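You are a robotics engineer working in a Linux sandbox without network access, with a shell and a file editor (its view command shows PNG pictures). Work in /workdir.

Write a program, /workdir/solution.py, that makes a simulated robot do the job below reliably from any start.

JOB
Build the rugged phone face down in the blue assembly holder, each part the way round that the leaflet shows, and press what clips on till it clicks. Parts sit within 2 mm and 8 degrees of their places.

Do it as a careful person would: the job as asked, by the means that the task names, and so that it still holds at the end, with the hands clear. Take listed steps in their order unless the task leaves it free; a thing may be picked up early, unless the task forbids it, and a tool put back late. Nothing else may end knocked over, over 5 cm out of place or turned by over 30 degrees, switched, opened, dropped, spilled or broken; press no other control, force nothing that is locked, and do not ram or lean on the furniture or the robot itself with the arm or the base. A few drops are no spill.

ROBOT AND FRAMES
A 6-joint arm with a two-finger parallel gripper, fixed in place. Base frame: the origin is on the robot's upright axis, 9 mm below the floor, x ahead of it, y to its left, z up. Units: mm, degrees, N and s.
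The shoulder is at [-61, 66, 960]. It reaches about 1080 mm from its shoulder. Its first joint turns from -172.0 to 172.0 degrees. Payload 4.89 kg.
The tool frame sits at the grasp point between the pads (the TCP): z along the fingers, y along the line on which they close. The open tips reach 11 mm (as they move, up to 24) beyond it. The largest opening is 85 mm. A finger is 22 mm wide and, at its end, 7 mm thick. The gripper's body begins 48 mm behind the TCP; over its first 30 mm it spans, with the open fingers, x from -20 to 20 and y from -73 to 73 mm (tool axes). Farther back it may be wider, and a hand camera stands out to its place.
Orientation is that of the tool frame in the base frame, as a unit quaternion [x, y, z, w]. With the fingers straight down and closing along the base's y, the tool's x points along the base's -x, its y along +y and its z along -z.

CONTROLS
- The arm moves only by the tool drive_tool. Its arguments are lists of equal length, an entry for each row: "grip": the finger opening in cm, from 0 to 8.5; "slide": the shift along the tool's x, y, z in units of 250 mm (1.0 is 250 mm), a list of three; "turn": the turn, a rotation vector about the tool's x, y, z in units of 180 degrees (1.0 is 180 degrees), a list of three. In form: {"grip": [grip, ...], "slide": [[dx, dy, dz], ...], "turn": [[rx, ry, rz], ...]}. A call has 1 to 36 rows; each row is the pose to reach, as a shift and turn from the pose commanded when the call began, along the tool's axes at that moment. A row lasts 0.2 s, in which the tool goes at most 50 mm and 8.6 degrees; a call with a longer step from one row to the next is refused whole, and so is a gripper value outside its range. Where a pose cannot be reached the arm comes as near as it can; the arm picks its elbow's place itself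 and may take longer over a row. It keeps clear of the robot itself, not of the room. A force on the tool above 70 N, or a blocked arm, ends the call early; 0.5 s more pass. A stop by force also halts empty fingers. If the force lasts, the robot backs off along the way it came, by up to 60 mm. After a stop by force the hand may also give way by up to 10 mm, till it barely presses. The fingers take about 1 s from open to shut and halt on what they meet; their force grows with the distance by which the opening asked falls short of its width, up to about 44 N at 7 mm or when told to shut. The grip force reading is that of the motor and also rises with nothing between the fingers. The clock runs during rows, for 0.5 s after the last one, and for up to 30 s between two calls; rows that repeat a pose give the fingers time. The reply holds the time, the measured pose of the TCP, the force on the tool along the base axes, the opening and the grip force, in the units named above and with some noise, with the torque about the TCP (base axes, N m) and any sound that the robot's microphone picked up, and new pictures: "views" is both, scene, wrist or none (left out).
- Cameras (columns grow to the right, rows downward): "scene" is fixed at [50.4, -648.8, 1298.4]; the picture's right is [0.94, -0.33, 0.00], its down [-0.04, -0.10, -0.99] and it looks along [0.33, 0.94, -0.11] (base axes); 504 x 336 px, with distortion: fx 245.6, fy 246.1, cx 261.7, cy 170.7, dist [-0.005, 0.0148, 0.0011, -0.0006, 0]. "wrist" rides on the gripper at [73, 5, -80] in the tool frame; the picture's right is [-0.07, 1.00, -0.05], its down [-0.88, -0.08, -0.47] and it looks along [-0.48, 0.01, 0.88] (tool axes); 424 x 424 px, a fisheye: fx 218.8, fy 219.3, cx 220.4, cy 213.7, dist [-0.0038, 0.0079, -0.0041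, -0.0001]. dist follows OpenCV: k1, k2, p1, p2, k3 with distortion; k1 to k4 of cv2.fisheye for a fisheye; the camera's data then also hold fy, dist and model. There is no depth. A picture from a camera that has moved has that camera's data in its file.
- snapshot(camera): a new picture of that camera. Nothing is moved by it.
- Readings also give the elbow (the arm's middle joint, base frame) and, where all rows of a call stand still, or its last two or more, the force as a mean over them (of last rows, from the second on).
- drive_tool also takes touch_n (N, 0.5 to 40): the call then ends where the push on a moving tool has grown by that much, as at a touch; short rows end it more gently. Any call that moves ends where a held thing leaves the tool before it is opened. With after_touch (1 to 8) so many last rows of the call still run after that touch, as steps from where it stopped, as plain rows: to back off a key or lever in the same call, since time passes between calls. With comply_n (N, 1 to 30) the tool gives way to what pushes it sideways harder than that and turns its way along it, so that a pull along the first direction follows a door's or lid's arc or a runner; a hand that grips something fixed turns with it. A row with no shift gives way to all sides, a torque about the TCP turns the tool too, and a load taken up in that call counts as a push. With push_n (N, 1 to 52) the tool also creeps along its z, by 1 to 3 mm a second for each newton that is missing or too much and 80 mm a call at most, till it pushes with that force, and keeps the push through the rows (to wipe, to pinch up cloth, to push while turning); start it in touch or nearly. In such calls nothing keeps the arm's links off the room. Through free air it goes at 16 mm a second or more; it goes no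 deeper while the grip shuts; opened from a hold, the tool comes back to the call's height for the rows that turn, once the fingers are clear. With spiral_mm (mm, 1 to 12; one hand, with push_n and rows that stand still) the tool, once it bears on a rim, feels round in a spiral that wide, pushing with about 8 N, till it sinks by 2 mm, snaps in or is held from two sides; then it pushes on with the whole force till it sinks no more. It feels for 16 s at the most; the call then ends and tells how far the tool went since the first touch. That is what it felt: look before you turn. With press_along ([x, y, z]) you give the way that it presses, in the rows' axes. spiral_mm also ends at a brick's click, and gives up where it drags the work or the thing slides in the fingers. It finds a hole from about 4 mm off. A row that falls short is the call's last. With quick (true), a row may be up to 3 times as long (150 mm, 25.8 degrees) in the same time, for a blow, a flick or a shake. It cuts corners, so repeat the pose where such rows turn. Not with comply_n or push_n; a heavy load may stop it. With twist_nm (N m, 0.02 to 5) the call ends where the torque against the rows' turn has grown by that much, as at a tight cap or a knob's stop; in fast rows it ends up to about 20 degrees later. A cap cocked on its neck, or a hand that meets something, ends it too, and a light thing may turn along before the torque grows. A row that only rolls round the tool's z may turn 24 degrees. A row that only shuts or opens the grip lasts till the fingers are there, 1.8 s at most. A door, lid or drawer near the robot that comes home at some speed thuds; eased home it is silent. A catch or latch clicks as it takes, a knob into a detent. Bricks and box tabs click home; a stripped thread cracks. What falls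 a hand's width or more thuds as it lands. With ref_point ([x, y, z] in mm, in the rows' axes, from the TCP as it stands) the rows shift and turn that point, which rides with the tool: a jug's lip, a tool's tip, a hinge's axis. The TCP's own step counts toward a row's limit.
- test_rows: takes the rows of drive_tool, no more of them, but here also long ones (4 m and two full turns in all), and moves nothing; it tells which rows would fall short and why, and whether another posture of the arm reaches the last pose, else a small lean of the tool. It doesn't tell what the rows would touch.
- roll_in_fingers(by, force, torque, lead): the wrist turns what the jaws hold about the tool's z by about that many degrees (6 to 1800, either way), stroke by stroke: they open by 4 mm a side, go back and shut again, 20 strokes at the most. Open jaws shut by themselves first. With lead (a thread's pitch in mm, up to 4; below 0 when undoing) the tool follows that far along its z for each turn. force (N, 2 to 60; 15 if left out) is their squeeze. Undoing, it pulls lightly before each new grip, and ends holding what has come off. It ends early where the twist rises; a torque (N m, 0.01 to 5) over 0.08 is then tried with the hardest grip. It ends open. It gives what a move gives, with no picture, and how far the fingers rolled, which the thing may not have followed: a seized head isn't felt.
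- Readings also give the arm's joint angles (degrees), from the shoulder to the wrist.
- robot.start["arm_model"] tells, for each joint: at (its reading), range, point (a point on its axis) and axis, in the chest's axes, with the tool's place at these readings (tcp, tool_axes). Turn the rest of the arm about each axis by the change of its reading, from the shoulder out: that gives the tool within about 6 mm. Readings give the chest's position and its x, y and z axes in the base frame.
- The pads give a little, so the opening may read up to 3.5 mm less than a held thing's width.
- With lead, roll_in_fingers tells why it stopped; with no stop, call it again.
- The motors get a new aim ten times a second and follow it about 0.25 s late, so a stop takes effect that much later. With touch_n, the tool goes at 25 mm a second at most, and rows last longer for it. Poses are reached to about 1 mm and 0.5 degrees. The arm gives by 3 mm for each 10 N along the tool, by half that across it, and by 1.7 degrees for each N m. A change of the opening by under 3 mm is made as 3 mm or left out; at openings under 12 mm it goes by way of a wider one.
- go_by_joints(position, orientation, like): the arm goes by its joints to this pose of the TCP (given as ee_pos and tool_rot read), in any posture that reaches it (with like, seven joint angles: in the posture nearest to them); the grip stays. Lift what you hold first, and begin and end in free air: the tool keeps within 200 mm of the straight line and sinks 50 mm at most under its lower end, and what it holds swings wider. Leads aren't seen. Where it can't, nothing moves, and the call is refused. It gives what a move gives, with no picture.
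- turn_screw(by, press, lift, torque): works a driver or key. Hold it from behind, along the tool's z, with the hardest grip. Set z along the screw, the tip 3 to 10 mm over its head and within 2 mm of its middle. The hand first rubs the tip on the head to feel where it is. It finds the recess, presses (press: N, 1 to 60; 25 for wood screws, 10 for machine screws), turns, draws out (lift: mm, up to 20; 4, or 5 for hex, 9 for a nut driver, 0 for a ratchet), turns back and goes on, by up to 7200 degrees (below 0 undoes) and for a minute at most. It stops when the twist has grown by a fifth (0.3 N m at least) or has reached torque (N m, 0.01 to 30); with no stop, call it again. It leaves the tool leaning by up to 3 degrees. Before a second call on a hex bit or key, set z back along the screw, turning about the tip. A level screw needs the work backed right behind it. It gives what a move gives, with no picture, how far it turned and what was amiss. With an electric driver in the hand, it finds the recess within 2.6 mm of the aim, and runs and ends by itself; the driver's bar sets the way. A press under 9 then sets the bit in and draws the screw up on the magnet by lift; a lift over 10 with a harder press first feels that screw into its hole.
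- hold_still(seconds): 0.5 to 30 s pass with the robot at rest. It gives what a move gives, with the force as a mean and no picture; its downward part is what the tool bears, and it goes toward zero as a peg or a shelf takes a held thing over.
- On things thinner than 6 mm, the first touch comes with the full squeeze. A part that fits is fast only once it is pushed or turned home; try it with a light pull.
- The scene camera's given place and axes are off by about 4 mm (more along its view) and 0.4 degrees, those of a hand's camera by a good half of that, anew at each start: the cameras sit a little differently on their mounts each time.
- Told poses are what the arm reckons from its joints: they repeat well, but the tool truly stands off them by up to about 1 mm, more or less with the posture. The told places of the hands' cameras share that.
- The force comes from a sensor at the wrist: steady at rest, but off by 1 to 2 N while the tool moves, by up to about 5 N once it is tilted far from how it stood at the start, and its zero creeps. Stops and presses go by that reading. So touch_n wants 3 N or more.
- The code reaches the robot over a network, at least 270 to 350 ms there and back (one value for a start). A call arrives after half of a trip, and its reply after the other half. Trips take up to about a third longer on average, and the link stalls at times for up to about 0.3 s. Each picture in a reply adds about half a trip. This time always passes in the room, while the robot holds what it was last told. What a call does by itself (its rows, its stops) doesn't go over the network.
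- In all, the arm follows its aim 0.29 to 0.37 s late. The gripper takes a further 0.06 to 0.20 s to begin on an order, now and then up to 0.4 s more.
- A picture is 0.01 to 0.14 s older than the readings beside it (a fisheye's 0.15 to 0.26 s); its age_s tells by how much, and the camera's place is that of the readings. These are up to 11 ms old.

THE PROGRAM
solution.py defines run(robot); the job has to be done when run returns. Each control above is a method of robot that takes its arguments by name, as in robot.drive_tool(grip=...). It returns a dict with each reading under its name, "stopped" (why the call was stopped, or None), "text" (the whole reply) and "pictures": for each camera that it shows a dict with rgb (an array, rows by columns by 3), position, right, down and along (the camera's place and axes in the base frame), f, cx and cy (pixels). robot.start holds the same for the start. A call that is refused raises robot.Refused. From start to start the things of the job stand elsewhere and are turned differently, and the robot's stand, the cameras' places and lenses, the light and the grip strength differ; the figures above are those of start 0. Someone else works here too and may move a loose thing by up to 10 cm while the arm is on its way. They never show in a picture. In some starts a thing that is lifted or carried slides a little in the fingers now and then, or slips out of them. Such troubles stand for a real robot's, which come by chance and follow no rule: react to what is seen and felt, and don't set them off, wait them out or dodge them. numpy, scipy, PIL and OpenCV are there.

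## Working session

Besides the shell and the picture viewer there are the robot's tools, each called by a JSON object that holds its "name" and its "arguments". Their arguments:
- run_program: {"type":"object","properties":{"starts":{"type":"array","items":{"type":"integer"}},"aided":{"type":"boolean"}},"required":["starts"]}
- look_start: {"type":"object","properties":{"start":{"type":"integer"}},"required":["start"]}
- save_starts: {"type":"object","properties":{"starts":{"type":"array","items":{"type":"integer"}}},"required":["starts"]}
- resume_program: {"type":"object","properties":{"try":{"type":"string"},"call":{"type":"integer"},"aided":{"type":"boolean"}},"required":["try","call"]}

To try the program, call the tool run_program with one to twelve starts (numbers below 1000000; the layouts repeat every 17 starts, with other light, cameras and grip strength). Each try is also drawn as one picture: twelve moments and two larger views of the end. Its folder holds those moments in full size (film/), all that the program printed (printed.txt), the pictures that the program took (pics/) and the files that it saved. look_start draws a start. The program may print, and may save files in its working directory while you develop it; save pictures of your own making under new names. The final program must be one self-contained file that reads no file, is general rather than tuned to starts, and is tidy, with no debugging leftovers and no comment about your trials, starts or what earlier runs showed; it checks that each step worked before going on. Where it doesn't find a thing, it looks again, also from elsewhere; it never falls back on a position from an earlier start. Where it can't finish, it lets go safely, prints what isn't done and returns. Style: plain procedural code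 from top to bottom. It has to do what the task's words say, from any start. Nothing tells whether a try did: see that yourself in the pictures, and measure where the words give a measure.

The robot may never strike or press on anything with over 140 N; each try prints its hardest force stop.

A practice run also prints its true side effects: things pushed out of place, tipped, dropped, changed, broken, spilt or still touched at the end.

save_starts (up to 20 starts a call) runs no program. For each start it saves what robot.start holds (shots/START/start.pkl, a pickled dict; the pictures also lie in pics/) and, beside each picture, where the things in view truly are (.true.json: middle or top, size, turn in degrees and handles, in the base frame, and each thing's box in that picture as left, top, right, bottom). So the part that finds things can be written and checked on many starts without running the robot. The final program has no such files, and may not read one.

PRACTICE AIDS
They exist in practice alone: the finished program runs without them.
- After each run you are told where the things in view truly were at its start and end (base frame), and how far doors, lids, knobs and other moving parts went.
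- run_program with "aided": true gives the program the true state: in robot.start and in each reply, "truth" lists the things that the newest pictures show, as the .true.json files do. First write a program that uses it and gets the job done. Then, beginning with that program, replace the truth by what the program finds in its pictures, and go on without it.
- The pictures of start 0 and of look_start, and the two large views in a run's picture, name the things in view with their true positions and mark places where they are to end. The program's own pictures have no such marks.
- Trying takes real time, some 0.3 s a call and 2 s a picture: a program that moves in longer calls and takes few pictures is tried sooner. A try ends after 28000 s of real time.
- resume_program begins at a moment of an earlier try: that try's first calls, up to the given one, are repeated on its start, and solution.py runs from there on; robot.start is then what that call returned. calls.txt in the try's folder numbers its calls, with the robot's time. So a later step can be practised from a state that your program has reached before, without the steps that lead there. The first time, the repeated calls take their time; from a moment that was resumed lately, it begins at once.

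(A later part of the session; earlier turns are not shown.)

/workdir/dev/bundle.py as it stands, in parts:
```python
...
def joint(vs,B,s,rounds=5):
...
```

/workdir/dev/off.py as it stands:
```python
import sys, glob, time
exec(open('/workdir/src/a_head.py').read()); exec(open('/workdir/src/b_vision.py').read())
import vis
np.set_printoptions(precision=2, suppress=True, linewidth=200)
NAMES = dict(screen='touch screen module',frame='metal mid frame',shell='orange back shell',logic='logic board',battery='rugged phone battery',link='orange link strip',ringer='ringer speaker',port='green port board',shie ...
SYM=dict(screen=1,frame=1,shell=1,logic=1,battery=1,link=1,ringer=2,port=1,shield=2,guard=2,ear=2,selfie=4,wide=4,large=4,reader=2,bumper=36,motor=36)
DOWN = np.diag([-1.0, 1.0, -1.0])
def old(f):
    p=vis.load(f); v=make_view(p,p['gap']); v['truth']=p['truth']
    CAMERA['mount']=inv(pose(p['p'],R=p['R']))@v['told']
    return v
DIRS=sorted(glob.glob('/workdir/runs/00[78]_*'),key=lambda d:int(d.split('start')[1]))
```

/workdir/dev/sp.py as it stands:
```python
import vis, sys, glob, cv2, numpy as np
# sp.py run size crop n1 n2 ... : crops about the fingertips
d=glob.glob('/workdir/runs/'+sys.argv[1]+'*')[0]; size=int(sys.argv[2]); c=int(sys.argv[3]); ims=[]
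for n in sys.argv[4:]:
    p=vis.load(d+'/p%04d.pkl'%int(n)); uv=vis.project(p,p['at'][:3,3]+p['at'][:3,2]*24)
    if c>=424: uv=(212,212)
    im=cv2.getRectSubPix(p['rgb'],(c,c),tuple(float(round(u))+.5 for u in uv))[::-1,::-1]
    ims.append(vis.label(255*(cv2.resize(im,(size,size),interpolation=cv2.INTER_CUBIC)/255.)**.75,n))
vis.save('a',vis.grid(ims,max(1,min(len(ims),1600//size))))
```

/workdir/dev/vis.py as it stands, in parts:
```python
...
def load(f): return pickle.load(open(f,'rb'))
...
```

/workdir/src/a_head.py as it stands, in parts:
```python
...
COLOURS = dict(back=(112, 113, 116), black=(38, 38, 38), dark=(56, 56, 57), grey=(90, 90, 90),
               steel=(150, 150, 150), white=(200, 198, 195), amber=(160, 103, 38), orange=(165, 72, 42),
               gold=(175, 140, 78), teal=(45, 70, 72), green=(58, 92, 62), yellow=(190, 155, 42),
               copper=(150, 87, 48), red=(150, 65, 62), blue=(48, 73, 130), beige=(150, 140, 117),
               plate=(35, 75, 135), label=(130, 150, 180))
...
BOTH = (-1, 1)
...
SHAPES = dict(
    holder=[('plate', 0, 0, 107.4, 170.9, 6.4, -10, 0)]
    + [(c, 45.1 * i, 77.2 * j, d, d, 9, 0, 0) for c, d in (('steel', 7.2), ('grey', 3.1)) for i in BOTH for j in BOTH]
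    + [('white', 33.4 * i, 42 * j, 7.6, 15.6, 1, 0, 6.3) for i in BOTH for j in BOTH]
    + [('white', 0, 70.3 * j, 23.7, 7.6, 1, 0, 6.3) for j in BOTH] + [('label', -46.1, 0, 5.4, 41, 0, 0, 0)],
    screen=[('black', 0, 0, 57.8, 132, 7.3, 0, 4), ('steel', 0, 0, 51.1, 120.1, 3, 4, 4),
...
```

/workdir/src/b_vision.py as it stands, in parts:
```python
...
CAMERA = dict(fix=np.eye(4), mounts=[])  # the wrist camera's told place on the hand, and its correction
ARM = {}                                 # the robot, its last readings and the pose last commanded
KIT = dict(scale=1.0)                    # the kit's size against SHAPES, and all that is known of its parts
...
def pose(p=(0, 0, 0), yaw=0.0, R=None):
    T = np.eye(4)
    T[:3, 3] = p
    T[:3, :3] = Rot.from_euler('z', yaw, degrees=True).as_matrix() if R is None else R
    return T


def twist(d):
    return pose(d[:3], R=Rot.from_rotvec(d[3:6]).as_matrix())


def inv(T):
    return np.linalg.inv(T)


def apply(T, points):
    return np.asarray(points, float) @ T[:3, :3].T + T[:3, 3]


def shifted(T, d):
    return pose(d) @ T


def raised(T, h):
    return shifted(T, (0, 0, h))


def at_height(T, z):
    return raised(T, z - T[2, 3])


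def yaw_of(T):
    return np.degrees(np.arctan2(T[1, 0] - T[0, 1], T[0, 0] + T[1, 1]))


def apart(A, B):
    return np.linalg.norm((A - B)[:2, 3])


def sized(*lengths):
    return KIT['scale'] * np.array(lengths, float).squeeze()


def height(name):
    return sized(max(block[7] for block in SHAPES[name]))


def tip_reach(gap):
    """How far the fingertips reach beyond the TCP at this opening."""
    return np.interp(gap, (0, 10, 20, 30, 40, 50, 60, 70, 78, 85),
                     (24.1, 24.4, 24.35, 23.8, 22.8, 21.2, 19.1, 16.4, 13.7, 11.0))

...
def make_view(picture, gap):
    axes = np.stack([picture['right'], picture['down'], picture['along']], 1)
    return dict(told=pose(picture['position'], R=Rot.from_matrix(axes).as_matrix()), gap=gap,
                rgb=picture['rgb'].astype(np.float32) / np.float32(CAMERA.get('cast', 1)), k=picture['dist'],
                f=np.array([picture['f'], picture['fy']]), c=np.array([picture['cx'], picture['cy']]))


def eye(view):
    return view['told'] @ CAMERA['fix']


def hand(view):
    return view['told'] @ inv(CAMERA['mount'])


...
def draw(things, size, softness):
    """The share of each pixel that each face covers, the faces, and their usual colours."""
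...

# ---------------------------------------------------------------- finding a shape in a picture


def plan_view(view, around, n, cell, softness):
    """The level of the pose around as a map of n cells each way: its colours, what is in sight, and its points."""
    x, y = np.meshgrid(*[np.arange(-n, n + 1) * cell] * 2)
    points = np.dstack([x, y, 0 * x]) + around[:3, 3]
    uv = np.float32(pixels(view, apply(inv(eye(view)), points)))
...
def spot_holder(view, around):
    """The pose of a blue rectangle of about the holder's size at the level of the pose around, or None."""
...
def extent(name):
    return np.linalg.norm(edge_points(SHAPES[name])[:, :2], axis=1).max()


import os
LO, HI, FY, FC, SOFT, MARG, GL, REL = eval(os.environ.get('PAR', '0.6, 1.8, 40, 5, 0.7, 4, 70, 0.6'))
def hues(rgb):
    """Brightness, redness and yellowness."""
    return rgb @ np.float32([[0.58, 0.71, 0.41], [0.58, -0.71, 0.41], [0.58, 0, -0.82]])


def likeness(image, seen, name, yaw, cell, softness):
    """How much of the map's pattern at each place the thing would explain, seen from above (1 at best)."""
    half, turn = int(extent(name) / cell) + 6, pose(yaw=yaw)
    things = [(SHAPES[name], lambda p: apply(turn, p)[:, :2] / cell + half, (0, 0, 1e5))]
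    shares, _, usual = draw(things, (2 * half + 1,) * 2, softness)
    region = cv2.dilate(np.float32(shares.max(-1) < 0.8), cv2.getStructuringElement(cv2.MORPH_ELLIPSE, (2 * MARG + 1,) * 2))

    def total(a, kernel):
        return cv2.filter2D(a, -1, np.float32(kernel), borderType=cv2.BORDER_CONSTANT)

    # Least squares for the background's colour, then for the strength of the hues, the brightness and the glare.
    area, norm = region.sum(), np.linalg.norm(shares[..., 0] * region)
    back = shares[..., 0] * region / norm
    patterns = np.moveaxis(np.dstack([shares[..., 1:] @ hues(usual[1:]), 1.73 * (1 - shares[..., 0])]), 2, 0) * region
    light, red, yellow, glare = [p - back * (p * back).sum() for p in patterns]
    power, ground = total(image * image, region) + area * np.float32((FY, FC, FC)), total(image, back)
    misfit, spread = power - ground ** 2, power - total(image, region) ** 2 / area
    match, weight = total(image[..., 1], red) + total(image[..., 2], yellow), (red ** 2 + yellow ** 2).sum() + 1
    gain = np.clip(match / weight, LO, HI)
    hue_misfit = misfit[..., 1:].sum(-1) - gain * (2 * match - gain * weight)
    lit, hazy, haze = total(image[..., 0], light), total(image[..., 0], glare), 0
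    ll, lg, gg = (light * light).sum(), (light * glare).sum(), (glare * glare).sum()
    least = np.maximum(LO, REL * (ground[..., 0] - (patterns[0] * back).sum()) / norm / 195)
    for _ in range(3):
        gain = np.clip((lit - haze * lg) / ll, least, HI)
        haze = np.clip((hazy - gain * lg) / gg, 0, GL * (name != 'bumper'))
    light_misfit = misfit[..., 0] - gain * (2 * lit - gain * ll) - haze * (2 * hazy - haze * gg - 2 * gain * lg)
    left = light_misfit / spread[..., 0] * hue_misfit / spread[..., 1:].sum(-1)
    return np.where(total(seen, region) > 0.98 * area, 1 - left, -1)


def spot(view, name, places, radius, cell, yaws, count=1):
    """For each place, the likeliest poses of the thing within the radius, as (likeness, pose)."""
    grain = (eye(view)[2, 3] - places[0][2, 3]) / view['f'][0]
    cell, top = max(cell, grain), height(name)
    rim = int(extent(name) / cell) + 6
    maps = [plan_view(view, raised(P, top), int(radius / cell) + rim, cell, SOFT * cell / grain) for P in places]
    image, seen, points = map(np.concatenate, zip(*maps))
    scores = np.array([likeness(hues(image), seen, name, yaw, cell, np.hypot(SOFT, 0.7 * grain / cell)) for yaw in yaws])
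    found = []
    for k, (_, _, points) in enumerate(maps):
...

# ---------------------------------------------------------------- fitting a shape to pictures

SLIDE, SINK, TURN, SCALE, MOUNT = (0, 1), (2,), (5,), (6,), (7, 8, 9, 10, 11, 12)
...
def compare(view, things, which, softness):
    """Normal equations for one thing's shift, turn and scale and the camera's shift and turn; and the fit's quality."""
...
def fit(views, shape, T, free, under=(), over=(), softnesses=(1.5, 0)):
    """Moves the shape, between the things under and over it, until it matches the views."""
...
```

```bash
cd /workdir/src; python3 - <<'E'
s=open('b_vision.py').read()
old=s[s.index("import os\nLO"):s.index("# ---------------------------------------------------------------- fitting")]
new='''def likeness(image, seen, name, yaw, cell, softness):
    """How much of the map's pattern at each place the thing would explain, seen from above (1 at best)."""
    half, turn = int(extent(name) / cell) + 6, pose(yaw=yaw)
    things = [(SHAPES[name], lambda p: apply(turn, p)[:, :2] / cell + half, (0, 0, 1e5))]
    shares, _, usual = draw(things, (2 * half + 1,) * 2, softness)
    region = cv2.dilate(np.float32(shares.max(-1) < 0.8), cv2.getStructuringElement(cv2.MORPH_ELLIPSE, (9, 9)))

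    def total(a, kernel):
        return cv2.filter2D(a, -1, kernel, borderType=cv2.BORDER_CONSTANT)

    # Least squares for the background's colour, then for the strength of the thing's brightness and of its hues.
    area, norm = region.sum(), np.linalg.norm(shares[..., 0] * region)
    back, front = shares[..., 0] * region / norm, shares[..., 1:] @ usual[1:] @ HUES * region[..., None]
    shared = (front * back[..., None]).sum((0, 1))
    front, image = front - back[..., None] * shared, image @ HUES
    power, ground = total(image * image, region) + area * GRAIN, total(image, back)
    misfit, spread = power - ground ** 2, power - total(image, region) ** 2 / area
    light = (ground[..., 0] - shared[0]) / norm / (COLOURS['back'] @ HUES)[0]
    unexplained = 1
    for channels, least in (([0], 0.6 * np.maximum(1, light)), ([1, 2], 0.6)):
        match = sum(total(image[..., c], front[..., c]) for c in channels)
        weight = (front[..., channels] ** 2).sum() + 1
        gain = np.clip(match / weight, least, 1.8)
        unexplained *= (misfit[..., channels].sum(-1) - gain * (2 * match - gain * weight)) / spread[..., channels].sum(-1)
    return np.where(total(seen, region) > 0.98 * area, np.maximum(1 - unexplained, -0.9), UNSEEN)


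def spot(view, name, places, radius, count=1):
    """For each place, the likeliest poses of the part lying level within the radius, as (likeness, pose)."""
    grain = (eye(view)[2, 3] - places[0][2, 3]) / view['f'][0]
    cell, top, symmetry = max(grain, min(2, extent(name) / 20)), height(name), SYMMETRY.get(name, 1)
    yaws = np.linspace(0, 360 / symmetry, int(np.ceil(2.6 * extent(name) / cell / symmetry)), endpoint=False)
    rim = int(extent(name) / cell) + 6
    maps = [plan_view(view, raised(P, top), int(radius / cell) + rim, cell, 0.8 * cell / grain) for P in places]
    image, seen, _ = map(np.concatenate, zip(*maps))
    scores = np.array([likeness(image, seen, name, yaw, cell, np.hypot(0.8, 0.7 * grain / cell)) for yaw in yaws])
    found = []
    for (_, _, points), score in zip(maps, np.split(scores, len(maps), 1)):
        score, points = score[:, rim:-rim, rim:-rim], points[rim:-rim, rim:-rim] - (0, 0, top)
        best = score.max(0)
        peaks = np.argwhere(best == cv2.dilate(best, np.ones((rim, rim))))
        peaks = peaks[np.argsort(-best[tuple(peaks.T)])[:count]]
        found += [(best[i, j], pose(points[i, j], yaws[score[:, i, j].argmax()])) for i, j in peaks]
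    return found

'''
s=s.replace(old,new)
s=s.replace('''finding a shape in a picture

''','''finding a shape in a picture

HUES = np.float32([[0.58, 0.71, 0.41], [0.58, -0.71, 0.41], [0.58, 0, -0.82]])  # to brightness, redness, yellowness
GRAIN = np.float32([40, 5, 5])  # the variance in each of these that means nothing
UNSEEN = -1.0

''')
open('b_vision.py','w').write(s)
E
cat >> a_head.py <<'E'

# In how many turns a part looks and fits the same.
ROUND = 72
SYMMETRY = dict(ear=2, ringer=2, reader=2, shield=2, guard=2, selfie=4, wide=4, large=4, motor=ROUND, bumper=ROUND)

# ---------------------------------------------------------------- the leaflet's steps

# on, at: what the part goes on, and where.      side: where the camera stands out, as a turn from the part's x.
# hold: where the fingers' middle goes, so that they clear the part's neighbours.
# width, edge, depth: the part between the fingers, the height of its edge, and how far the tips go below that.
# clips: whether it is pressed till it clicks.   feel: where it is pressed or felt, if not where it is held.
Step = namedtuple('Step', 'name on at side hold width edge depth clips feel', defaults=[()])
STEPS = [Step('screen', 'holder', (0, 0, 0), -90, (0, 0), 58, 4, 3.9, False),
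         Step('frame', 'screen', (0, 0, 4), -90, (0, 0), 58, 5.2, 4.6, True, [(0, 6)]),
         Step('ear', 'frame', (0, 56, 3.2), 0, (-3, 0), 8, 5.4, 3.6, False),
         Step('selfie', 'frame', (-16, 56, 3.2), 0, (-5.5, 0), 9, 5.6, 3.8, False),
         Step('motor', 'frame', (16, 56, 3.2), 180, (5.5, 0), 10, 5.4, 3.8, False),
         Step('port', 'frame', (-11.5, -51, 3.2), 0, (0, 0), 16, 3, 3.2, False, [(-3, -3), (14, 5)]),
         Step('ringer', 'frame', (13.5, -51, 3.2), 180, (1.5, 0), 16, 6.2, 4, False),
         Step('logic', 'frame', (0, 31.5, 3.2), -90, (0, 0), 50, 1.8, 3.3, False, [(-14, -9), (14, 7)]),
         Step('large', 'logic', (-16, 8, 1.6), -90, (0, -4), 13, 5.6, 3.8, True),
         Step('wide', 'logic', (0, 8, 1.6), 180, (5, 0), 10, 5.6, 3.8, True),
         Step('reader', 'logic', (-15.5, -9, 1.6), -90, (0, -5), 14, 5.2, 3.5, True),
         Step('shield', 'logic', (16, 3, 1.6), 180, (4, 0), 22, 5.2, 3.5, True),
         Step('battery', 'frame', (0, -14, 3.2), -90, (0, 0), 46, 6, 3.8, False, [(-12, -17), (12, 17)]),
         Step('link', 'logic', (-1.55, -45.1, 1.6), -90, (1.55, 15), 8, 5.2, 3.3, True, [(1.55, 28)]),
         Step('shell', 'frame', (0, 0, 5.2), -90, (0, 0), 58, 9.8, 6.5, True),
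         Step('guard', 'shell', (-7, 39.5, 7.6), 0, (0, 0), 19, 5.2, 3.8, True)]
STEPS += [Step('bumper', 'shell', (20 * i, 56 * j, 7.6), -90, (0, 6 * (i < j)), 9, 5.6, 3.9, True) for j in BOTH for i in BOTH]
E
cat > c_arm.py <<'E'

# ---------------------------------------------------------------- the arm

DOWN = pose(R=np.diag([1.0, -1.0, -1.0]))


def note(reply):
    ARM['at'] = pose(reply['ee_pos'], R=Rot.from_quat(reply['tool_rot']).as_matrix())
    ARM['gap'] = reply['finger_gap']
    ARM['clicked'] = ARM.get('clicked') or any(sound in str(reply.get('heard')) for sound in ('snap', 'click'))
    return reply


def begin(robot):
    note(robot.start)
    ARM.update(robot=robot, aim=ARM['at'], grip=min(85.0, ARM['gap']), chest=np.array(robot.start['chest position']))


def posture(T):
    """How far the arm stretches for this pose of the tool, and the angle of its last joint."""
    wrist = T[:3, 3] - 242 * T[:3, 2] - ARM['chest'] - (60, 0, 0)
    swing = np.arctan2(wrist[1], wrist[0]) - np.arcsin(min(1, 134 / np.hypot(*wrist[:2])))
    across = np.array([-np.sin(swing), np.cos(swing), 0])
    link = np.cross(T[:3, 2], across)
    link /= np.linalg.norm(link)
    return np.linalg.norm(wrist - 134 * across - 100 * link), np.degrees(np.arctan2(T[:3, 1] @ link, T[:3, 1] @ across))


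def reachable(*poses):
    return all(stretch < 806 and abs(roll) < 171 for stretch, roll in map(posture, poses))


def fingers_at(point, side, gap, lean=0):
    """The tool's pose with the fingers' lowest edge at the point; a lean above 0 lifts the camera."""
    a = np.radians(lean)
    tips = pose((-7 * np.clip(lean / 20, -1, 1), 0, tip_reach(gap)))
    return pose(point, side) @ pose((0, 0, (11 - abs(tips[0, 3])) * abs(np.sin(a)))) @ DOWN @ twist([0, 0, 0, 0, a, 0]) @ inv(tips)


def line(A, B, stride):
    """Rows from A to B, turning the way that keeps the last joint within its range."""
    turn = Rot.from_matrix(A[:3, :3].T @ B[:3, :3])
    roll = 2 * np.arctan2(*turn.as_quat()[2:])
    lean = (turn * Rot.from_rotvec([0, 0, -roll])).as_rotvec()
    roll += 2 * np.pi * np.round((np.radians(posture(B)[1] - posture(A)[1]) - roll) / (2 * np.pi))
    way = (B - A)[:3, 3]
    n = int(np.ceil(max(np.linalg.norm(way) / stride, np.degrees(np.hypot(roll, np.linalg.norm(lean))) / 8.2, 0.5)))
    return [pose(A[:3, 3] + f * way, R=A[:3, :3] @ (Rot.from_rotvec(f * lean) * Rot.from_rotvec([0, 0, f * roll])).as_matrix())
            for f in np.arange(1, n + 1) / n]


def drive(rows, **options):
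    """Runs the rows and keeps track of the commanded pose. Tells whether they ran to their end."""
    for k in range(0, len(rows), 36):
        A, B = ARM['aim'], rows[k:k + 36][-1]
        steps = [inv(A) @ T for T in rows[k:k + 36]]
        reply = note(ARM['robot'].drive_tool(
            grip=[ARM['grip'] / 10] * len(steps), slide=[(D[:3, 3] / 250).tolist() for D in steps],
            turn=[(Rot.from_matrix(D[:3, :3]).as_rotvec() / np.pi).tolist() for D in steps], **options))
        off, askew = (ARM['at'] - B)[:3, 3], Rot.from_matrix(ARM['at'][:3, :3] @ B[:3, :3].T).as_rotvec()
        if 'measured one' in reply['text']:
            ARM['aim'] = ARM['at']
        elif options:
            way = A[:3, 2] if 'push_n' in options else (B - A)[:3, 3]
            ARM['aim'] = shifted(B, way * (way @ off) / (way @ way + 1e-9))
        else:
            trust = 0.2 * (max(np.linalg.norm(D[:3, 3]) for D in steps) > 2.5)
            ARM['aim'] = pose(B[:3, 3] + off * np.where(abs(off) > 1, trust > 0, trust),
                              R=Rot.from_rotvec(askew * np.where(abs(askew) > 0.011, trust > 0, trust / 2)).as_matrix() @ B[:3, :3])
        if reply['stopped']:
            return False
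    return True


def go(*poses, grip=None, stride=45, rest=0, **options):
    """Moves through the poses by at most stride mm a row, then stays for so many rows."""
    if grip is not None:
        ARM['grip'] = float(np.clip(grip, 0, 85))
    path = [ARM['aim'], *poses]
    return drive([row for A, B in zip(path, poses) for row in line(A, B, stride)] + path[-1:] * rest, **options)


def travel(T, clearance=32, **options):
    """Goes to the pose with the fingertips at least so high over the holder's plate on the way."""
    z = KIT['holder'][2, 3] + tip_reach(0) + clearance
    over = [at_height(U, z) for U in (ARM['aim'], T) if U[2, 3] < z - 1]
    return go(*[U for U in over for _ in range(2)], T, **options)


def settle(T, tolerance):
    """The arm stops up to half a millimetre off, differently each time: comes in anew until it stands well."""
    for k in range(10):
        if (abs(T - ARM['at'])[:3, 3] <= np.multiply(tolerance, 1 + k / 8)).all():
            break
        swerve = 1.8 * (tolerance[0] < 0.5)
        if not go(shifted(T, (swerve * np.cos(2.4 * k), swerve * np.sin(2.4 * k), 4)), T, stride=3):
            break


def look():
    view = make_view(ARM['robot'].snapshot(camera='wrist')['pictures']['wrist'], ARM['gap'])
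    if len(CAMERA['mounts']) < 12:
        CAMERA['mounts'].append(inv(ARM['at']) @ view['told'])
        mounts = np.array(CAMERA['mounts'])
        CAMERA['mount'] = pose(mounts[:, :3, 3].mean(0), R=Rot.from_matrix(mounts[:, :3, :3]).mean().as_matrix())
    return view


def look_down(point):
    """A picture from a camera at the point, or as near to it as the arm reaches."""
    T = pose(np.add(point, (0, -73, -80)), 90) @ DOWN
    while posture(T)[0] > 800:
        T = shifted(T, -0.01 * T[:3, 3] * (1, 1, 0))
    go(at_height(ARM['aim'], max(ARM['aim'][2, 3], T[2, 3] - 30)), T, grip=85, rest=1)
    return look()


def touch(T, above=4, below=6):
    """Lowers the shut fingers lightly onto what lies near the pose; gives how far above the pose they stop."""
    go(raised(T, above), stride=8)
    go(raised(T, -below), stride=1, touch_n=3)
    return (ARM['at'] - T)[2, 3]
E
cat > d_job.py <<'E'

# ---------------------------------------------------------------- the holder

BOARD_SIDES = {True: (220, 280, 340), False: (-150, -205, -260)}  # where to look for large and for small parts
WHOLE_BENCH = range(-290, 420, 70)
PEDESTAL = 3.5  # how far the parts on the boards lie above the holder's plate


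def find_holder():
    """Finds the holder, and by it the kit's scale and the camera's true place and colour cast."""
    for x, y in ((600, 340), (600, 160), (600, 520), (600, -20), (480, 700), (480, 340), (480, -200)):
        bench = pose(ARM['chest'] + (x, y, -210))
        H = spot_holder(look_down(bench[:3, 3] + (0, 0, 340)), shifted(bench, (60, 0, 0)))
        if H is None:
            continue
        views = [look_down(H[:3, 3] + (-20, dy, 230)) for dy in (-40, 20, 80)]
        H = spot_holder(views[1], H)
        if H is None:
            continue
        H, quality = fit(views, SHAPES['holder'], H, SLIDE + SINK + TURN + SCALE, softnesses=(4, 2))
        if quality > 0.6 and 0.8 < KIT['scale'] < 1.2:
            return measure_holder(min(H, H @ pose(yaw=180), key=lambda T: -T[0, 1]))
        KIT['scale'] = 1.0
    return False


def measure_holder(H):
    views = []
    for side, lean, place in ((180, (0, 0), (-70, 0, 55)), (180, (0, 0), (-10, 0, 55)), (270, (0, 0), (-10, 0, 55)),
                              (270, (0, 25), (-40, 0, 60)), (270, (0, 0), (-75, 35, 55)), (270, (25, 0), (-70, -20, 65)),
                              (270, (-25, 0), (-70, 20, 65)), (360, (0, 0), (-70, 0, 55)), (360, (0, 0), (-10, 0, 55))):
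        T = H @ pose(yaw=side) @ pose(place) @ DOWN @ twist([0, 0, 0, *np.radians(lean), 0])
        if reachable(T):
            go(T, rest=1)
            views.append(look())
    shape = SHAPES['holder']
    H, _ = fit(views, shape, H, SLIDE + SINK + TURN + SCALE + MOUNT, softnesses=(3,))
    H = max(H, H @ pose(yaw=180), key=lambda T: sum(compare(view, [(shape, T)], 0, 1.5)[2] for view in views))
    H, quality = fit(views, shape, H, SLIDE + SINK + TURN + SCALE + MOUNT, softnesses=(0,))
    blocks = [plan_view(view, H @ pose(sized(b[1], b[2], b[7])), 1, 1, 0.5) for view in views for b in shape if b[0] == 'white']
    white = np.median(np.concatenate([image[seen > 0] for image, seen, _ in blocks]), 0)
    CAMERA['cast'] = white / white.mean()
    KIT.update(holder=H, built=[], levels=[], taken=[], surveys={})
    plate = H @ fingers_at((0, 0, 0), 0, 0)
    go(raised(plate, 15), grip=0, rest=4)
    KIT['felt'] = touch(plate)  # a surface is felt this much higher than it is seen
    go(raised(plate, 30))
    return quality > 0.6 and abs(KIT['felt']) < 3


def seat(step):
    return KIT[step.on] @ pose(sized(*step.at))


def assembly(name):
    """The shape of a part together with what has been built onto it."""
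    shape, rim = list(SHAPES[name]), max(block[7] for block in SHAPES[name])
    for step in KIT['built']:
        if step.on == name and step.name not in ('screen', 'frame', 'link'):
            x, y, z = step.at
            shape += [(b[0], b[1] + x, b[2] + y, *b[3:6], min(max(b[6] + z, rim), max(b[6:8]) + z), b[7] + z) for b in assembly(step.name)]
    return shape


def phone(focus=None):
    """What stands in the holder, as the things under the part in focus and the things over it."""
    stack = [name for name in ('holder', 'screen', 'frame') if name in KIT]
    things = [(assembly(name), KIT[name]) for name in stack]
    link = [(SHAPES['link'], KIT['link'])] if 'link' in KIT and 'shell' not in KIT else []
    if focus in stack:
        return things[:stack.index(focus)], link
    return things, link

# ---------------------------------------------------------------- finding a part


def hold(step, side, lean=0):
    """The tool's pose on the part, in the part's axes."""
    low = sized(step.edge) - step.depth - 11 * abs(np.sin(np.radians(lean)))
    if lean:
        low = max(low, -3.8 if step.width > 40 else 0.4)
    return fingers_at((*sized(*step.hold), low), side, sized(step.width), lean)


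def plan_grasp(step, P, attempt):
    """The part's pose turned to suit the arm, the grasp's side and lean, and whether that grasp can seat it."""
    symmetry = SYMMETRY.get(step.name, 1)
    plans = []
    for U in [P @ pose(yaw=yaw) for yaw in range(0, 360, max(30, 360 // symmetry))]:
        for side in (step.side, step.side + 180):
            for lean in sorted(range(-20, 51, 2), key=abs):
                G = hold(step, side, lean)
                if reachable(U @ G, raised(U @ G, 36)):
                    direct = abs(lean) <= (0 if 'spare' in KIT else 14) and reachable(raised(seat(step) @ G, 30))
                    cost = abs(posture(U @ G)[1]) / 100 + 2 * (side != step.side) * direct + abs(lean - 4) / 4 * (lean != 0) + 20 * (not direct)
                    plans.append((cost, U, side, lean, direct))
                    break
    plans.sort(key=lambda plan: plan[0])
    plans = [plan[1:] for plan in plans if plan[0] < plans[0][0] + 10]
    return plans[attempt // 2 % len(plans)] if plans else None


def rival_likeness(view, name, places):
    """How much each place looks like another small part that is still to be built in."""
    rivals = {step.name for step in STEPS if step not in KIT['built'] and step.name != name and extent(step.name) < 16}
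    rivals = rivals if extent(name) < 16 else ()
    return np.max([np.zeros(len(places))] + [[score for score, _ in spot(view, rival, places, 3)] for rival in rivals], 0)


def candidates(name, views):
    """Places where two of the views agree that the part may lie, the likeliest first, each with these views."""
    level = KIT['holder'][2, 3] + sized(PEDESTAL)
    seats = [seat(step) for step in STEPS if step.on in KIT and (step in KIT['built'] or step.name == name == 'bumper')]
    places = []
    for view in views:
        for score, P in spot(view, name, [at_height(eye(view), level)], 165, 6):
            if score > -0.3 and all(apart(P, Q) > 7 for Q in places + seats + KIT['taken']):
                places.append(P)
    if not places:
        return []
    seen = [spot(view, name, places, 6) for view in views]
    rivals = [rival_likeness(view, name, [P for _, P in spots]) for view, spots in zip(views, seen)]
    ranked = []
    for k in range(len(places)):
        a, b = np.argsort([-spots[k][0] for spots in seen])[:2]
        own = (seen[a][k][0] + seen[b][k][0]) / 2
        on_holder = (abs(inv(KIT['holder']) @ places[k])[:2, 3] < sized(56, 88)).all()
        merit = own + 2 * min(0.1, own - (rivals[a][k] + rivals[b][k]) / 2) - 0.4 * on_holder
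        if merit > 0.3 and seen[b][k][0] > 0:
            ranked.append((merit, seen[a][k][1], [views[a], views[b]]))
    return [entry[1:] for entry in sorted(ranked, key=lambda entry: -entry[0])[:3]]


def look_over(T):
    """A picture from nearly straight above what the fingers would hold in the pose T."""
    camera, tips = (T @ CAMERA['mount'])[:3, 3], apply(T, (0, 0, 24))
    way = (tips - camera) * (1, 1, 0)
    way *= min(1, 45 / np.linalg.norm(way))
    poses = [shifted(raised(T, 33), share * way) for share in (1, 0.7, 0.4, 0)]
    travel(next((U for U in poses if reachable(U)), poses[-1]), grip=85, rest=2)
    return look()


def level_of(step, P, side, lean, doubted):
    """The height of the part's underside: as felt before on its like nearby, or else felt on its top now."""
    for Q in KIT['levels'][::-1]:
        if not doubted and apart(P, Q) < (250 if step.width > 40 or step.name == 'link' else 120) and abs(P - Q)[2, 3] < 2.5:
            return Q[2, 3]
    top = P @ fingers_at((*sized(*(step.feel[0] if step.clips and step.feel else (0, 0))), height(step.name)), side, 0, lean)
    go(raised(top, 16), grip=0, rest=5)
    KIT['levels'].append(raised(P, touch(top, 8, 10) - KIT['felt']))
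    go(raised(ARM['aim'], 16), stride=8)
    return KIT['levels'][-1][2, 3]


def inspect(step, P, far_views, attempt):
    """Looks closely at a place. Gives the plan for grasping the part there, or None if it isn't there."""
    name, shape = step.name, SHAPES[step.name]
    free = SLIDE if SYMMETRY.get(name) == ROUND else SLIDE + TURN
    plan = plan_grasp(step, P, attempt)
    if plan is None:
        return None
    above = look_over(plan[0] @ hold(step, *plan[1:3]))
    score, P = spot(above, name, [P], 12)[0]
    if score < max(0.15, rival_likeness(above, name, [P])[0] - 0.08):
        return None
    P, quality = fit([above], shape, P, free)
    plan = plan_grasp(step, P, attempt)
    if quality < 0.4 or plan is None:
        return None
    P, side, lean, direct = plan
    P, _ = fit(far_views + [above], shape, P, SLIDE + SINK, softnesses=(2, 1))
    if abs(P - plan[0])[2, 3] > 22:
        return None
    P, _ = fit([above], shape, at_height(P, level_of(step, P, side, lean, attempt > 0)), free)
    go(raised(P @ hold(step, side, lean), 14), grip=sized(step.width) + 25, rest=3)
    beside = look()
    Q, quality = fit([beside], shape, P, SLIDE)
    if quality < 0.4 or apart(P, Q) > 2.5:
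        return None
    return fit([above, beside], shape, P, free, softnesses=(0,))[0], side, lean, direct


def find(step, attempt, last_seen):
    """Looks where the part was last, then over its board, then over the whole bench."""
    H, board = KIT['holder'], BOARD_SIDES[bool(extent(step.name) > sized(25))]
    rounds = [(board, False), (board, True), (WHOLE_BENCH, True)]
    if last_seen is not None:
        y = (last_seen - H)[1, 3]
        rounds[0] = ((y - 30, y + 40), True)
    for stations, anew in rounds:
        if anew or stations not in KIT['surveys']:
            KIT['surveys'][stations] = [look_down(H[:3, 3] + (-40, y, 210)) for y in stations]
            KIT['taken'] = [P for P in KIT['taken'] if not anew]
        for P, views in candidates(step.name, KIT['surveys'][stations]):
            plan = inspect(step, P, views, attempt)
            if plan is not None:
                return plan
    return None

# ---------------------------------------------------------------- moving a part


def holding(step):
    return abs(ARM['gap'] - sized(step.width)) < (3.5 if step.name == 'logic' else 2)


def let_go(step):
    go(grip=max(sized(step.width) + 4, ARM['gap'] + 4, 12.3), rest=3)
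    go(raised(ARM['aim'], 15), stride=5)


def pick(step, P, G):
    """Takes hold of the part. Gives its pose in the tool's axes, or None."""
    width, T = sized(step.width), raised(P @ G, KIT['felt'])
    go(raised(T, 10), grip=width + 7, rest=2)
    if go(T, stride=2, touch_n=4):
        settle(T, (0.8, 0.8, 0.25))
    if (ARM['at'] - T)[2, 3] > 2.5:
        go(raised(ARM['aim'], 15))
        return None
    along = G[:3, 1]  # the fingers centre the part between them
    off = (inv(P) @ ARM['at'] - G)[:3, 3] - (0, 0, KIT['felt'])
    go(grip=width - (3.5 if step.name == 'link' else 6), rest=3)
    if not holding(step):
        let_go(step)
        return None
    go(raised(ARM['aim'], 12), stride=6)
    return inv(shifted(G, off - along * (along @ off)))


def carry(step, T):
    return holding(step) and travel(T, stride=20, rest=2) and holding(step)


def put_aside(step, held):
    """Lays the part on the frame's empty pedestal, turned so that the arm can take it well from there."""
    spots = [KIT['spare'] @ pose(yaw=yaw) for yaw in (0, 180)]
    spots = [P for P in spots if reachable(raised(P @ inv(held), 30))] or spots
    P = min(spots, key=lambda P: abs(posture(P @ inv(held))[1] - posture(ARM['aim'])[1]))
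    if carry(step, raised(P @ inv(held), 5)):
        go(raised(P @ inv(held), -1.5), stride=1, touch_n=3)
    let_go(step)


def rub(radius):
    """Slides what is under the fingers round a small circle, pressing lightly, so that it finds its recess."""
    A = ARM['aim']
    circle = [shifted(A, (radius * np.cos(a), radius * np.sin(a), 0)) for a in np.arange(18) * np.pi / 8]
    drive([A] * 2 + circle + [A] * 3, push_n=4)


def place(step, held):
    """Brings the part over its seat, aims by a last look, and sets it in. Tells whether it got there."""
    name, hover = step.name, 8.5 if step.width > 52 or step.name == 'link' else 6.5
    if not carry(step, raised(seat(step) @ inv(held), hover)):
        let_go(step)
        return False
    view = look()
    U = raised(hand(view) @ held, -KIT['felt'])
    large = extent(name) > 20
    slid, _ = fit([view], SHAPES[name], U, SLIDE + TURN * large, sum(phone(), []), softnesses=(1.2, 0))
    if step.width > 52 or 1.2 < apart(U, slid) < 8:
        U = slid
    under, over = phone(step.on)
    base, _ = fit([view], assembly(step.on), KIT[step.on], SLIDE + TURN, under, over + [(SHAPES[name], U)], (0,))
    if apart(base, KIT[step.on]) < 2:
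        KIT[step.on] = base
    S = seat(step)
    T = pose(S[:3, 3], yaw_of(S) - yaw_of(U)) @ shifted(hand(view), -U[:3, 3])
    settle(raised(T, hover - 1), (0.18, 0.18, 1))
    ARM['clicked'] = False
    go(raised(ARM['aim'], -hover - 4), stride=0.8, touch_n=3)
    for radius in (0.8, 1.4):
        if holding(step) and not step.clips and step.edge > 3 and (ARM['at'] - T)[2, 3] > 1.2:
            rub(radius)
    go(rest=5, push_n=1.5)
    let_go(step)
    return True


def tops(step, side):
    """Poses of the shut fingers on the seated part."""
    top = height(step.name) + KIT['felt']
    return [seat(step) @ fingers_at((*sized(*point), top), side, 0) for point in step.feel or [step.hold]]


def lies_flat(step, side):
    """Feels whether the part lies down in its recess, and helps it in if it rides on the rim."""
    for T in tops(step, side):
        go(raised(T, 10), grip=0, rest=4)
        proud = touch(T)
        for radius in (1.2, 2.2):
            if 0.9 < proud < 3:
                rub(radius)
                proud = (ARM['at'] - T)[2, 3]
        go(raised(ARM['aim'], 12), stride=6)
        if not -1.5 < proud < 0.9:
            return False
    return True


def clicks_home(step, side):
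    """Presses the part, harder by degrees, until it clicks."""
    T = tops(step, side)[0]
    go(raised(T, 12), grip=0, rest=4)
    proud = touch(T, 6)
    for radius in (0, 1.2, 2.2):
        if radius and -1.5 < proud < 4 and not ARM['clicked']:
            rub(radius)
        for force in (10, 18, 28, 40, 52):
            if -1.5 < proud < 4 and not ARM['clicked']:
                go(rest=10, push_n=force)
        go(rest=8, push_n=3)
        proud = (ARM['at'] - T)[2, 3]
        if ARM['clicked']:
            break
    go(raised(ARM['aim'], 15), stride=5)
    return ARM['clicked'] or abs(proud) < 0.6


def install(step):
    """Builds one part in; if it is lost or misses its seat, finds it again and starts over."""
    last_seen, failures = None, 0
    for _ in range(7):
        plan = find(step, failures, last_seen)
        if plan is None:
            return False
        P, side, lean, direct = plan
        held = pick(step, P, hold(step, side, lean))
        if held is not None:
            KIT['taken'].append(P)
            if step.name == 'frame' and last_seen is None:
                KIT['pedestal'] = P
        if held is None:
            failures += 1
        elif not direct:
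            put_aside(step, held)
        elif place(step, held) and (clicks_home if step.clips else lies_flat)(step, side):
            return True
        last_seen = ARM['at']
    return False


def record(step):
    """Notes a part as built in, and measures where it lies if others go onto it."""
    KIT[step.name] = seat(step)
    if any(later.on == step.name for later in STEPS):
        view = look_over(seat(step) @ hold(step, 0))
        KIT[step.name], _ = fit([view], SHAPES[step.name], seat(step), SLIDE + TURN, phone(step.name)[0])
    if step.name == 'frame' and 'pedestal' in KIT:
        KIT['spare'] = KIT['pedestal']
    KIT['built'].append(step)


def build():
    if not find_holder():
        return STEPS
    for k, step in enumerate(STEPS):
        if not install(step):
            return STEPS[k:]
        record(step)
    return []


def run(robot):
    begin(robot)
    left = build()
    go(raised(ARM['aim'], 80))
    print('Not built in: ' + ', '.join(step.name for step in left) if left else 'The phone is built.')
E
cat > z_hook.py <<'E'

# ==== DEV HOOK
import pickle as _pk, sys as _sys, time as _time, os as _os
cv2.setNumThreads(1)
np.set_printoptions(precision=2, suppress=True, linewidth=200)
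DBG = dict(calls=0, log=open('log.txt', 'w'), t0=_time.time())
def log(*a): print('#', *a, file=DBG['log'], flush=True)
def _stack(k=2):
    fr = _sys._getframe(k); st = []
    while fr and fr.f_code.co_name not in ('run', 'build', 'install', '<module>'): st.append(fr.f_code.co_name); fr = fr.f_back
    return '/'.join([x for x in st[::-1] if x not in ('drive', 'go', 'look', '_w', '<listcomp>', 'find')])
class Spy:
    def __init__(s, r): s.r = r; s.start = r.start; s.Refused = r.Refused
    def __getattr__(s, n):
        def f(**kw):
            r = getattr(s.r, n)(**kw); DBG['calls'] += 1; st = _stack()
            if n == 'snapshot':
                _pk.dump(dict(r['pictures'][kw['camera']], truth=r.get('truth'), gap=ARM['gap'], at=ARM['at'], CAMERA=CAMERA, KIT=_kit(False), where=st), open('p%04d.pkl' % DBG['calls'], 'wb'))
                print(DBG['calls'], st, 'PIC', file=DBG['log'], flush=True)
            elif 'ee_pos' in r:
                extra = [l for l in r['text'].split('\n') if l.split(':')[0] not in ('time_s','ee_pos','tool_rot','wrist_force','mean force','moment','finger_gap','grasp_force','joint angles','elbow','chest position','chest axes','stops so far') and not l.startswith('joints allow')]
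                extra = ' | '.join(extra).replace("the force on the tool changed by as much as was asked; the commanded pose now lies on the row's line, as far along as the tool got", 'TOUCH')
                print(DBG['calls'], st, r['time_s'], {k: v for k, v in kw.items() if k not in ('grip', 'slide', 'turn')} or '', r['ee_pos'], 'F', r.get('mean force') or r['wrist_force'], 'gap %.1f' % (10 * kw.get('grip', [0])[-1]), r['finger_gap'], r['grasp_force'], extra, file=DBG['log'], flush=True)
            return r
        return f
def _kit(full): return dict(KIT, built=len(KIT.get('built', [])), surveys={k: v for k, v in KIT['surveys'].items() if k in BOARD_SIDES.values() and False} if full else {})
def _b(T): return '(%.1f %.1f %.1f y%.1f)' % (*T[:3, 3], yaw_of(T))
def _d(T): return '(%.2f %.2f %.2f y%.1f)' % (*T[:3, 3], yaw_of(T))
def _wrap(name, say):
    f = globals()[name]
    def _w(*a, **k):
        r = f(*a, **k); t = say(r, *a, **k)
        if t: log(t)
        return r
    globals()[name] = _w
_wrap('fit', lambda r, v, s, T, free, *a, **k: 'fit%d%s q%.2f' % (len(v), _d(inv(T) @ r[0]), r[1]))
_wrap('spot', lambda r, v, n, p, radius, *a: radius == 12 and 'spot %.2f' % r[0][0])
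_wrap('candidates', lambda r, n, v: '@%d cands %s' % (DBG['calls'], ' '.join(_b(c[0]) for c in r)))
_wrap('inspect', lambda r, *a: '@%d ' % DBG['calls'] + ('REJECT' if r is None else 'plan %s %s' % (_b(r[0]), r[1:])))
_wrap('touch', lambda r, *a: 'touch %.2f' % r)
_wrap('rub', lambda r, x: 'RUB %.1f' % x)
_wrap('pick', lambda r, *a: 'PICKFAIL' if r is None else 'picked gap %.1f' % ARM['gap'])
_wrap('place', lambda r, *a: '@%d ' % DBG['calls'] + ('placed' if r else 'LOST'))
_wrap('put_aside', lambda r, *a: 'aside')
_wrap('lies_flat', lambda r, *a: not r and 'NOTFLAT')
_wrap('clicks_home', lambda r, *a: 'click' if ARM['clicked'] else 'NOCLICK %s' % r)
def _save(name):
    _pk.dump((_kit(True), CAMERA, {k: ARM[k] for k in ('aim', 'grip', 'chest')}, DBG['calls']), open('state_%d.pk' % DBG['calls'], 'wb'))
    return 'STATE %s %d wall %.0f cpu %.0f' % (name, DBG['calls'], _time.time() - DBG['t0'], _time.process_time())
_wrap('record', lambda r, s: _save(s.name))
_wrap('find_holder', lambda r: 'holder %s s%.3f ' % (_b(KIT['holder']), KIT['scale']) + _save('holder') if r else 'NOHOLDER')
_run = run
def run(robot):
    if RESUME:
        K, C, A, DBG['calls'] = _pk.load(open(RESUME, 'rb')); KIT.update(K, built=STEPS[:K['built']]); CAMERA.update(C)
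        begin(Spy(robot)); ARM.update(A)
        for step in STEPS[K['built']:][:COUNT]:
            if not install(step): return print('failed', step.name)
            record(step)
    else:
        _i = install; globals()['install'] = lambda s: len(KIT['built']) < COUNT and _i(s)
        _run(Spy(robot))
E
cat > mk.sh <<'E'
#!/bin/bash
# mk.sh final | mk.sh [count] [run_dir call] [extra.py]
cd /workdir/src; cat a_head.py b_vision.py c_arm.py d_job.py > ../solution.py
if [ "$1" != final ]; then R=None; [ -n "$2" ] && R="'/workdir/runs/$2/state_$3.pk'"; echo -e "\nCOUNT = ${1:-99}; RESUME = $R" >> ../solution.py; cat z_hook.py $4 >> ../solution.py; fi
mkdir -p /tmp/chk; cd /tmp/chk; python3 -c "import runpy; runpy.run_path('/workdir/solution.py')" && echo built
E
chmod +x mk.sh; ./mk.sh 3; python3 -m pyflakes ../solution.py 2>&1 | head
```

```text
built
python3.13: No module named pyflakes
```

{"name": "run_program", "arguments": {"starts": [1], "aided": true}}

```text
start 1: the program crashed; ended at 115 s after 46 calls; force stops 0; side effects: rp screen is still touched; picture: runs/019_start1/film.png
truly, at the start (base frame, mm): touch screen module middle [614.0, 736.0, 752.0], turned -78.0 degrees; logic board middle [747.0, 765.0, 752.0], turned 86.0 degrees; rugged phone battery middle [763.0, 679.0, 753.0], turned -78.0 degrees; metal mid frame middle [631.0, 652.0, 753.0], turned -78.0 degrees; orange back shell middle [648.0, 569.0, 755.0], turned -78.0 degrees
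truly, at the end (base frame, mm): touch screen module middle [731.0, 450.0, 757.0], turned -85.0 degrees; logic board middle [747.0, 765.0, 752.0], turned 86.0 degrees; red selfie camera middle [765.0, 314.0, 754.0], turned -82.0 degrees; ear speaker middle [773.0, 261.0, 754.0], turned -82.0 degrees; coin motor middle [780.0, 208.0, 754.0], turned -82.0 degrees; ringer speaker middle [788.0, 156.0, 754.0], turned -82.0 degrees; green port board middle [716.0, 307.0, 754.0], turned -82.0 degrees; rugged phone battery middle [763.0, 679.0, 753.0], turned -78.0 degrees; metal mid frame middle [631.0, 652.0, 753.0], turned -78.0 degrees; large camera middle [838.0, 167.0, 754.0], turned -93.0 degrees; blue wide camera middle [821.0, 269.0, 754.0], turned 82.0 degrees; copper shield can middle [833.0, 215.0, 754.0], turned 87.0 degrees; white card reader middle [813.0, 326.0, 754.0], turned 180.0 degrees; orange link strip middle [780.0, 596.0, 753.0], turned -78.0 degrees; orange back shell middle [648.0, 569.0, 755.0], turned -78.0 degrees; black lens guard middle [728.0, 228.0, 754.0], turned -82.0 degrees
Traceback (most recent call last):
  File "solution.py", line 1006, in run
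    _run(Spy(robot))
    ~~~~^^^^^^^^^^^^
  File "solution.py", line 940, in run
    left = build()
  File "solution.py", line 932, in build
    if not install(step):
           ~~~~~~~^^^^^^
  File "solution.py", line 1005, in <lambda>
    _i = install; globals()['install'] = lambda s: len(KIT['built']) < COUNT and _i(s)
                                                                                 ~~^^^
  File "solution.py", line 911, in install
    elif place(step, held) and (clicks_home if step.clips else lies_flat)(step, side):
         ~~~~~^^^^^^^^^^^^
  File "solution.py", line 976, in _w
    r = f(*a, **k); t = say(r, *a, **k)
  File "solution.py", line 834, in place
    slid, _ = fit([view], SHAPES[name], U, SLIDE + TURN * large, sum(phone(), []), softnesses=(1.2, 0))
                                                   ~~~~~^~~~~~~
TypeError: can't multiply sequence by non-int of type 'numpy.bool'
```

```bash
cd /workdir/src; python3 - <<'E'
s=open('d_job.py').read()
s=s.replace("""    large = extent(name) > 20
    slid, _ = fit([view], SHAPES[name], U, SLIDE + TURN * large, sum(phone(), []), softnesses=(1.2, 0))""","""    slid, _ = fit([view], SHAPES[name], U, SLIDE + TURN if extent(name) > 20 else SLIDE, sum(phone(), []))""")
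open('d_job.py','w').write(s)
E
./mk.sh 13; cat > ../dev/sh.sh <<'E'
#!/bin/bash
# sh.sh run_start [exclude] [only-parts-regex]
for d in /workdir/runs/$1; do echo "== ${d##*/}"
grep -E '^#|left the|force on|reach|block' $d/log.txt | grep -vE "${2:-XXXX}" | sed -E 's/^([0-9]+ [^ ]+) .*(left the tool|force on the tool[^;]*|out of reach|block[a-z]*).*/!!\1 \2/' | tr -s ' ' | tr -d "',{}" | sed 's/^# //; s/np\.//g; s/-0\.00/0/g; s/ 0\.00/ 0/g; s/\b0\././g' | cut -c1-160 | awk '{printf "%s%s", $0, (/STATE/ ? "\n" : "; ")} END {print "END"}' | grep -E "${3:-.}|END$"
done
E
cat > ../dev/lg.sh <<'E'
#!/bin/bash
awk -v a=$2 -v b=$3 '{ if ($1 ~ /^[0-9]+$/) n=$1; if (n>=a && n<=b) print }' /workdir/runs/$1/log.txt | grep -Ev "${4:-XXXX}" | sed 's/stopped in row//' | tr -s ' ' | tr -d "',{}" | cut -c1-220
E
../dev/sh.sh 019_start1
```

```text
built
== 019_start1
fit3(-.58 -.93 -6.26 y0.1) q0.90; fit7(.65 -2.44 2.22 y-.0) q0.95; fit7(.04 0 .14 y0.0) q0.88; touch .91; holder (732.2 449.6 746.3 y-84.8) s0.981 STATE holder 26 wall 31 cpu 9
@32 cands (616.3 734.0 749.7 y-80.0); spot .58; fit1(-.24 6.51 0 y1.5) q0.88; fit3(.06 .27 -.82 y0.0) q0.93; touch 1.17; fit1(-.03 -.09 0 y-.0) q0.90; fit1(0 .13 0 y0.0) q0.92; fit2(0 .09 0 y0.0) q0.91; @40 plan (615.0 735.4 749.2 y-78.5) (-90 -4 True); picked gap 56.9; END
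```

{"name": "run_program", "arguments": {"starts": [1], "aided": true}}

```text
start 1: the program ran to its end; ended at 288 s after 100 calls; force stops 0; side effects: none; picture: runs/020_start1/film.png
truly, at the start (base frame, mm): touch screen module middle [614.0, 736.0, 752.0], turned -78.0 degrees; logic board middle [747.0, 765.0, 752.0], turned 86.0 degrees; rugged phone battery middle [763.0, 679.0, 753.0], turned -78.0 degrees; metal mid frame middle [631.0, 652.0, 753.0], turned -78.0 degrees; orange back shell middle [648.0, 569.0, 755.0], turned -78.0 degrees
truly, at the end (base frame, mm): touch screen module middle [731.0, 450.0, 749.0], turned -85.0 degrees; logic board middle [747.0, 765.0, 752.0], turned 86.0 degrees; rugged phone battery middle [763.0, 679.0, 753.0], turned -78.0 degrees; metal mid frame middle [631.0, 652.0, 753.0], turned -78.0 degrees; orange back shell middle [648.0, 569.0, 755.0], turned -78.0 degrees; phone parts board middle [684.0, 663.0, 747.0], turned -78.0 degrees; leaflet middle [1018.0, 469.0, 874.0], turned -98.0 degrees
Not built in: frame, ear, selfie, motor, port, ringer, logic, large, wide, reader, shield, battery, link, shell, guard, bumper, bumper, bumper, bumper
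```

```bash
cd /workdir/dev; ./sh.sh 020_start1
```

```text
== 020_start1
fit3(-.65 -1.05 -6.39 y0.3) q0.91; fit7(.67 -2.62 2.94 y-.2) q0.95; fit7(.04 0 .13 y0.0) q0.88; touch .12; holder (732.1 449.6 746.9 y-85.0) s0.981 STATE holder 26 wall 29 cpu 7
@32 cands (615.6 735.8 750.3 y-80.0); spot .42; fit1(.25 1.07 0 y1.3) q0.52; fit3(-.04 8.52 -.56 y-.0) q0.94; touch .16; fit1(.06 -.04 0 y0.0) q0.91; fit1(-.03 -.02 0 y0.0) q0.92; fit2(-.01 -.01 0 y0.0) q0.91; @40 plan (615.1 735.4 749.8 y-78.7) (-90 -2 True); picked gap 56.9; fit1(.02 .11 0 y-.2) q0.89; fit1(.03 -.47 0 y-.1) q0.82; @52 placed; touch -.12; fit1(.15 .46 0 y0.2) q0.89; STATE screen 58 wall 106 cpu 34
@58 cands (726.5 766.6 750.3 y-80.0) (611.2 684.6 750.3 y104.0) (621.6 649.8 750.3 y104.0); spot -1.00; @60 REJECT; spot -.04; @62 REJECT; spot -.18; @64 REJECT; @71 cands (749.2 712.5 750.3 y-168.0) (722.6 676.1 750.3 y-84.0); spot -1.00; @73 REJECT; spot .19; fit1(-2.11 -.74 0 y5.6) q0.04; @75 REJECT; @97 cands (749.6 712.4 750.3 y-168.0); spot -1.00; @99 REJECT; END
```

```bash
cd /workdir/dev; cat > new.py <<'E'
import sys, glob, time, os
os.environ['OMP_NUM_THREADS']=os.environ['OPENBLAS_NUM_THREADS']='1'
for _f in ('a_head','b_vision','c_arm','d_job'): exec(compile(open('/workdir/src/%s.py'%_f).read(),'/workdir/src/%s.py'%_f,'exec'))
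import vis
np.set_printoptions(precision=2, suppress=True, linewidth=200)
def pic(run,n):
    p=vis.load('/workdir/runs/%s/p%04d.pkl'%(run,n)); CAMERA.update(p['CAMERA']); KIT.clear(); KIT.update(p['KIT'],built=STEPS[:p['KIT']['built']]); ARM['chest']=np.array([0,0,960.])
    v=make_view(p,p['gap']); v['truth']=p['truth']; v['where']=p['where']; return v
def pics(run,where=''): return [int(l.split()[0]) for l in open('/workdir/runs/%s/log.txt'%run) if l.endswith('PIC\n') and where in l]
def b(T): return '(%.1f %.1f %.1f y%.1f)' % (*T[:3, 3], yaw_of(T))
E
sed -i "s#d=glob.glob('/workdir/runs/'+sys.argv\[1\]+'\*')\[0\]#d='/workdir/runs/'+sys.argv[1]#" sp.py; python3 sp.py 020_start1 320 424 28 30 32 34 64
```

```text
(no output)
```

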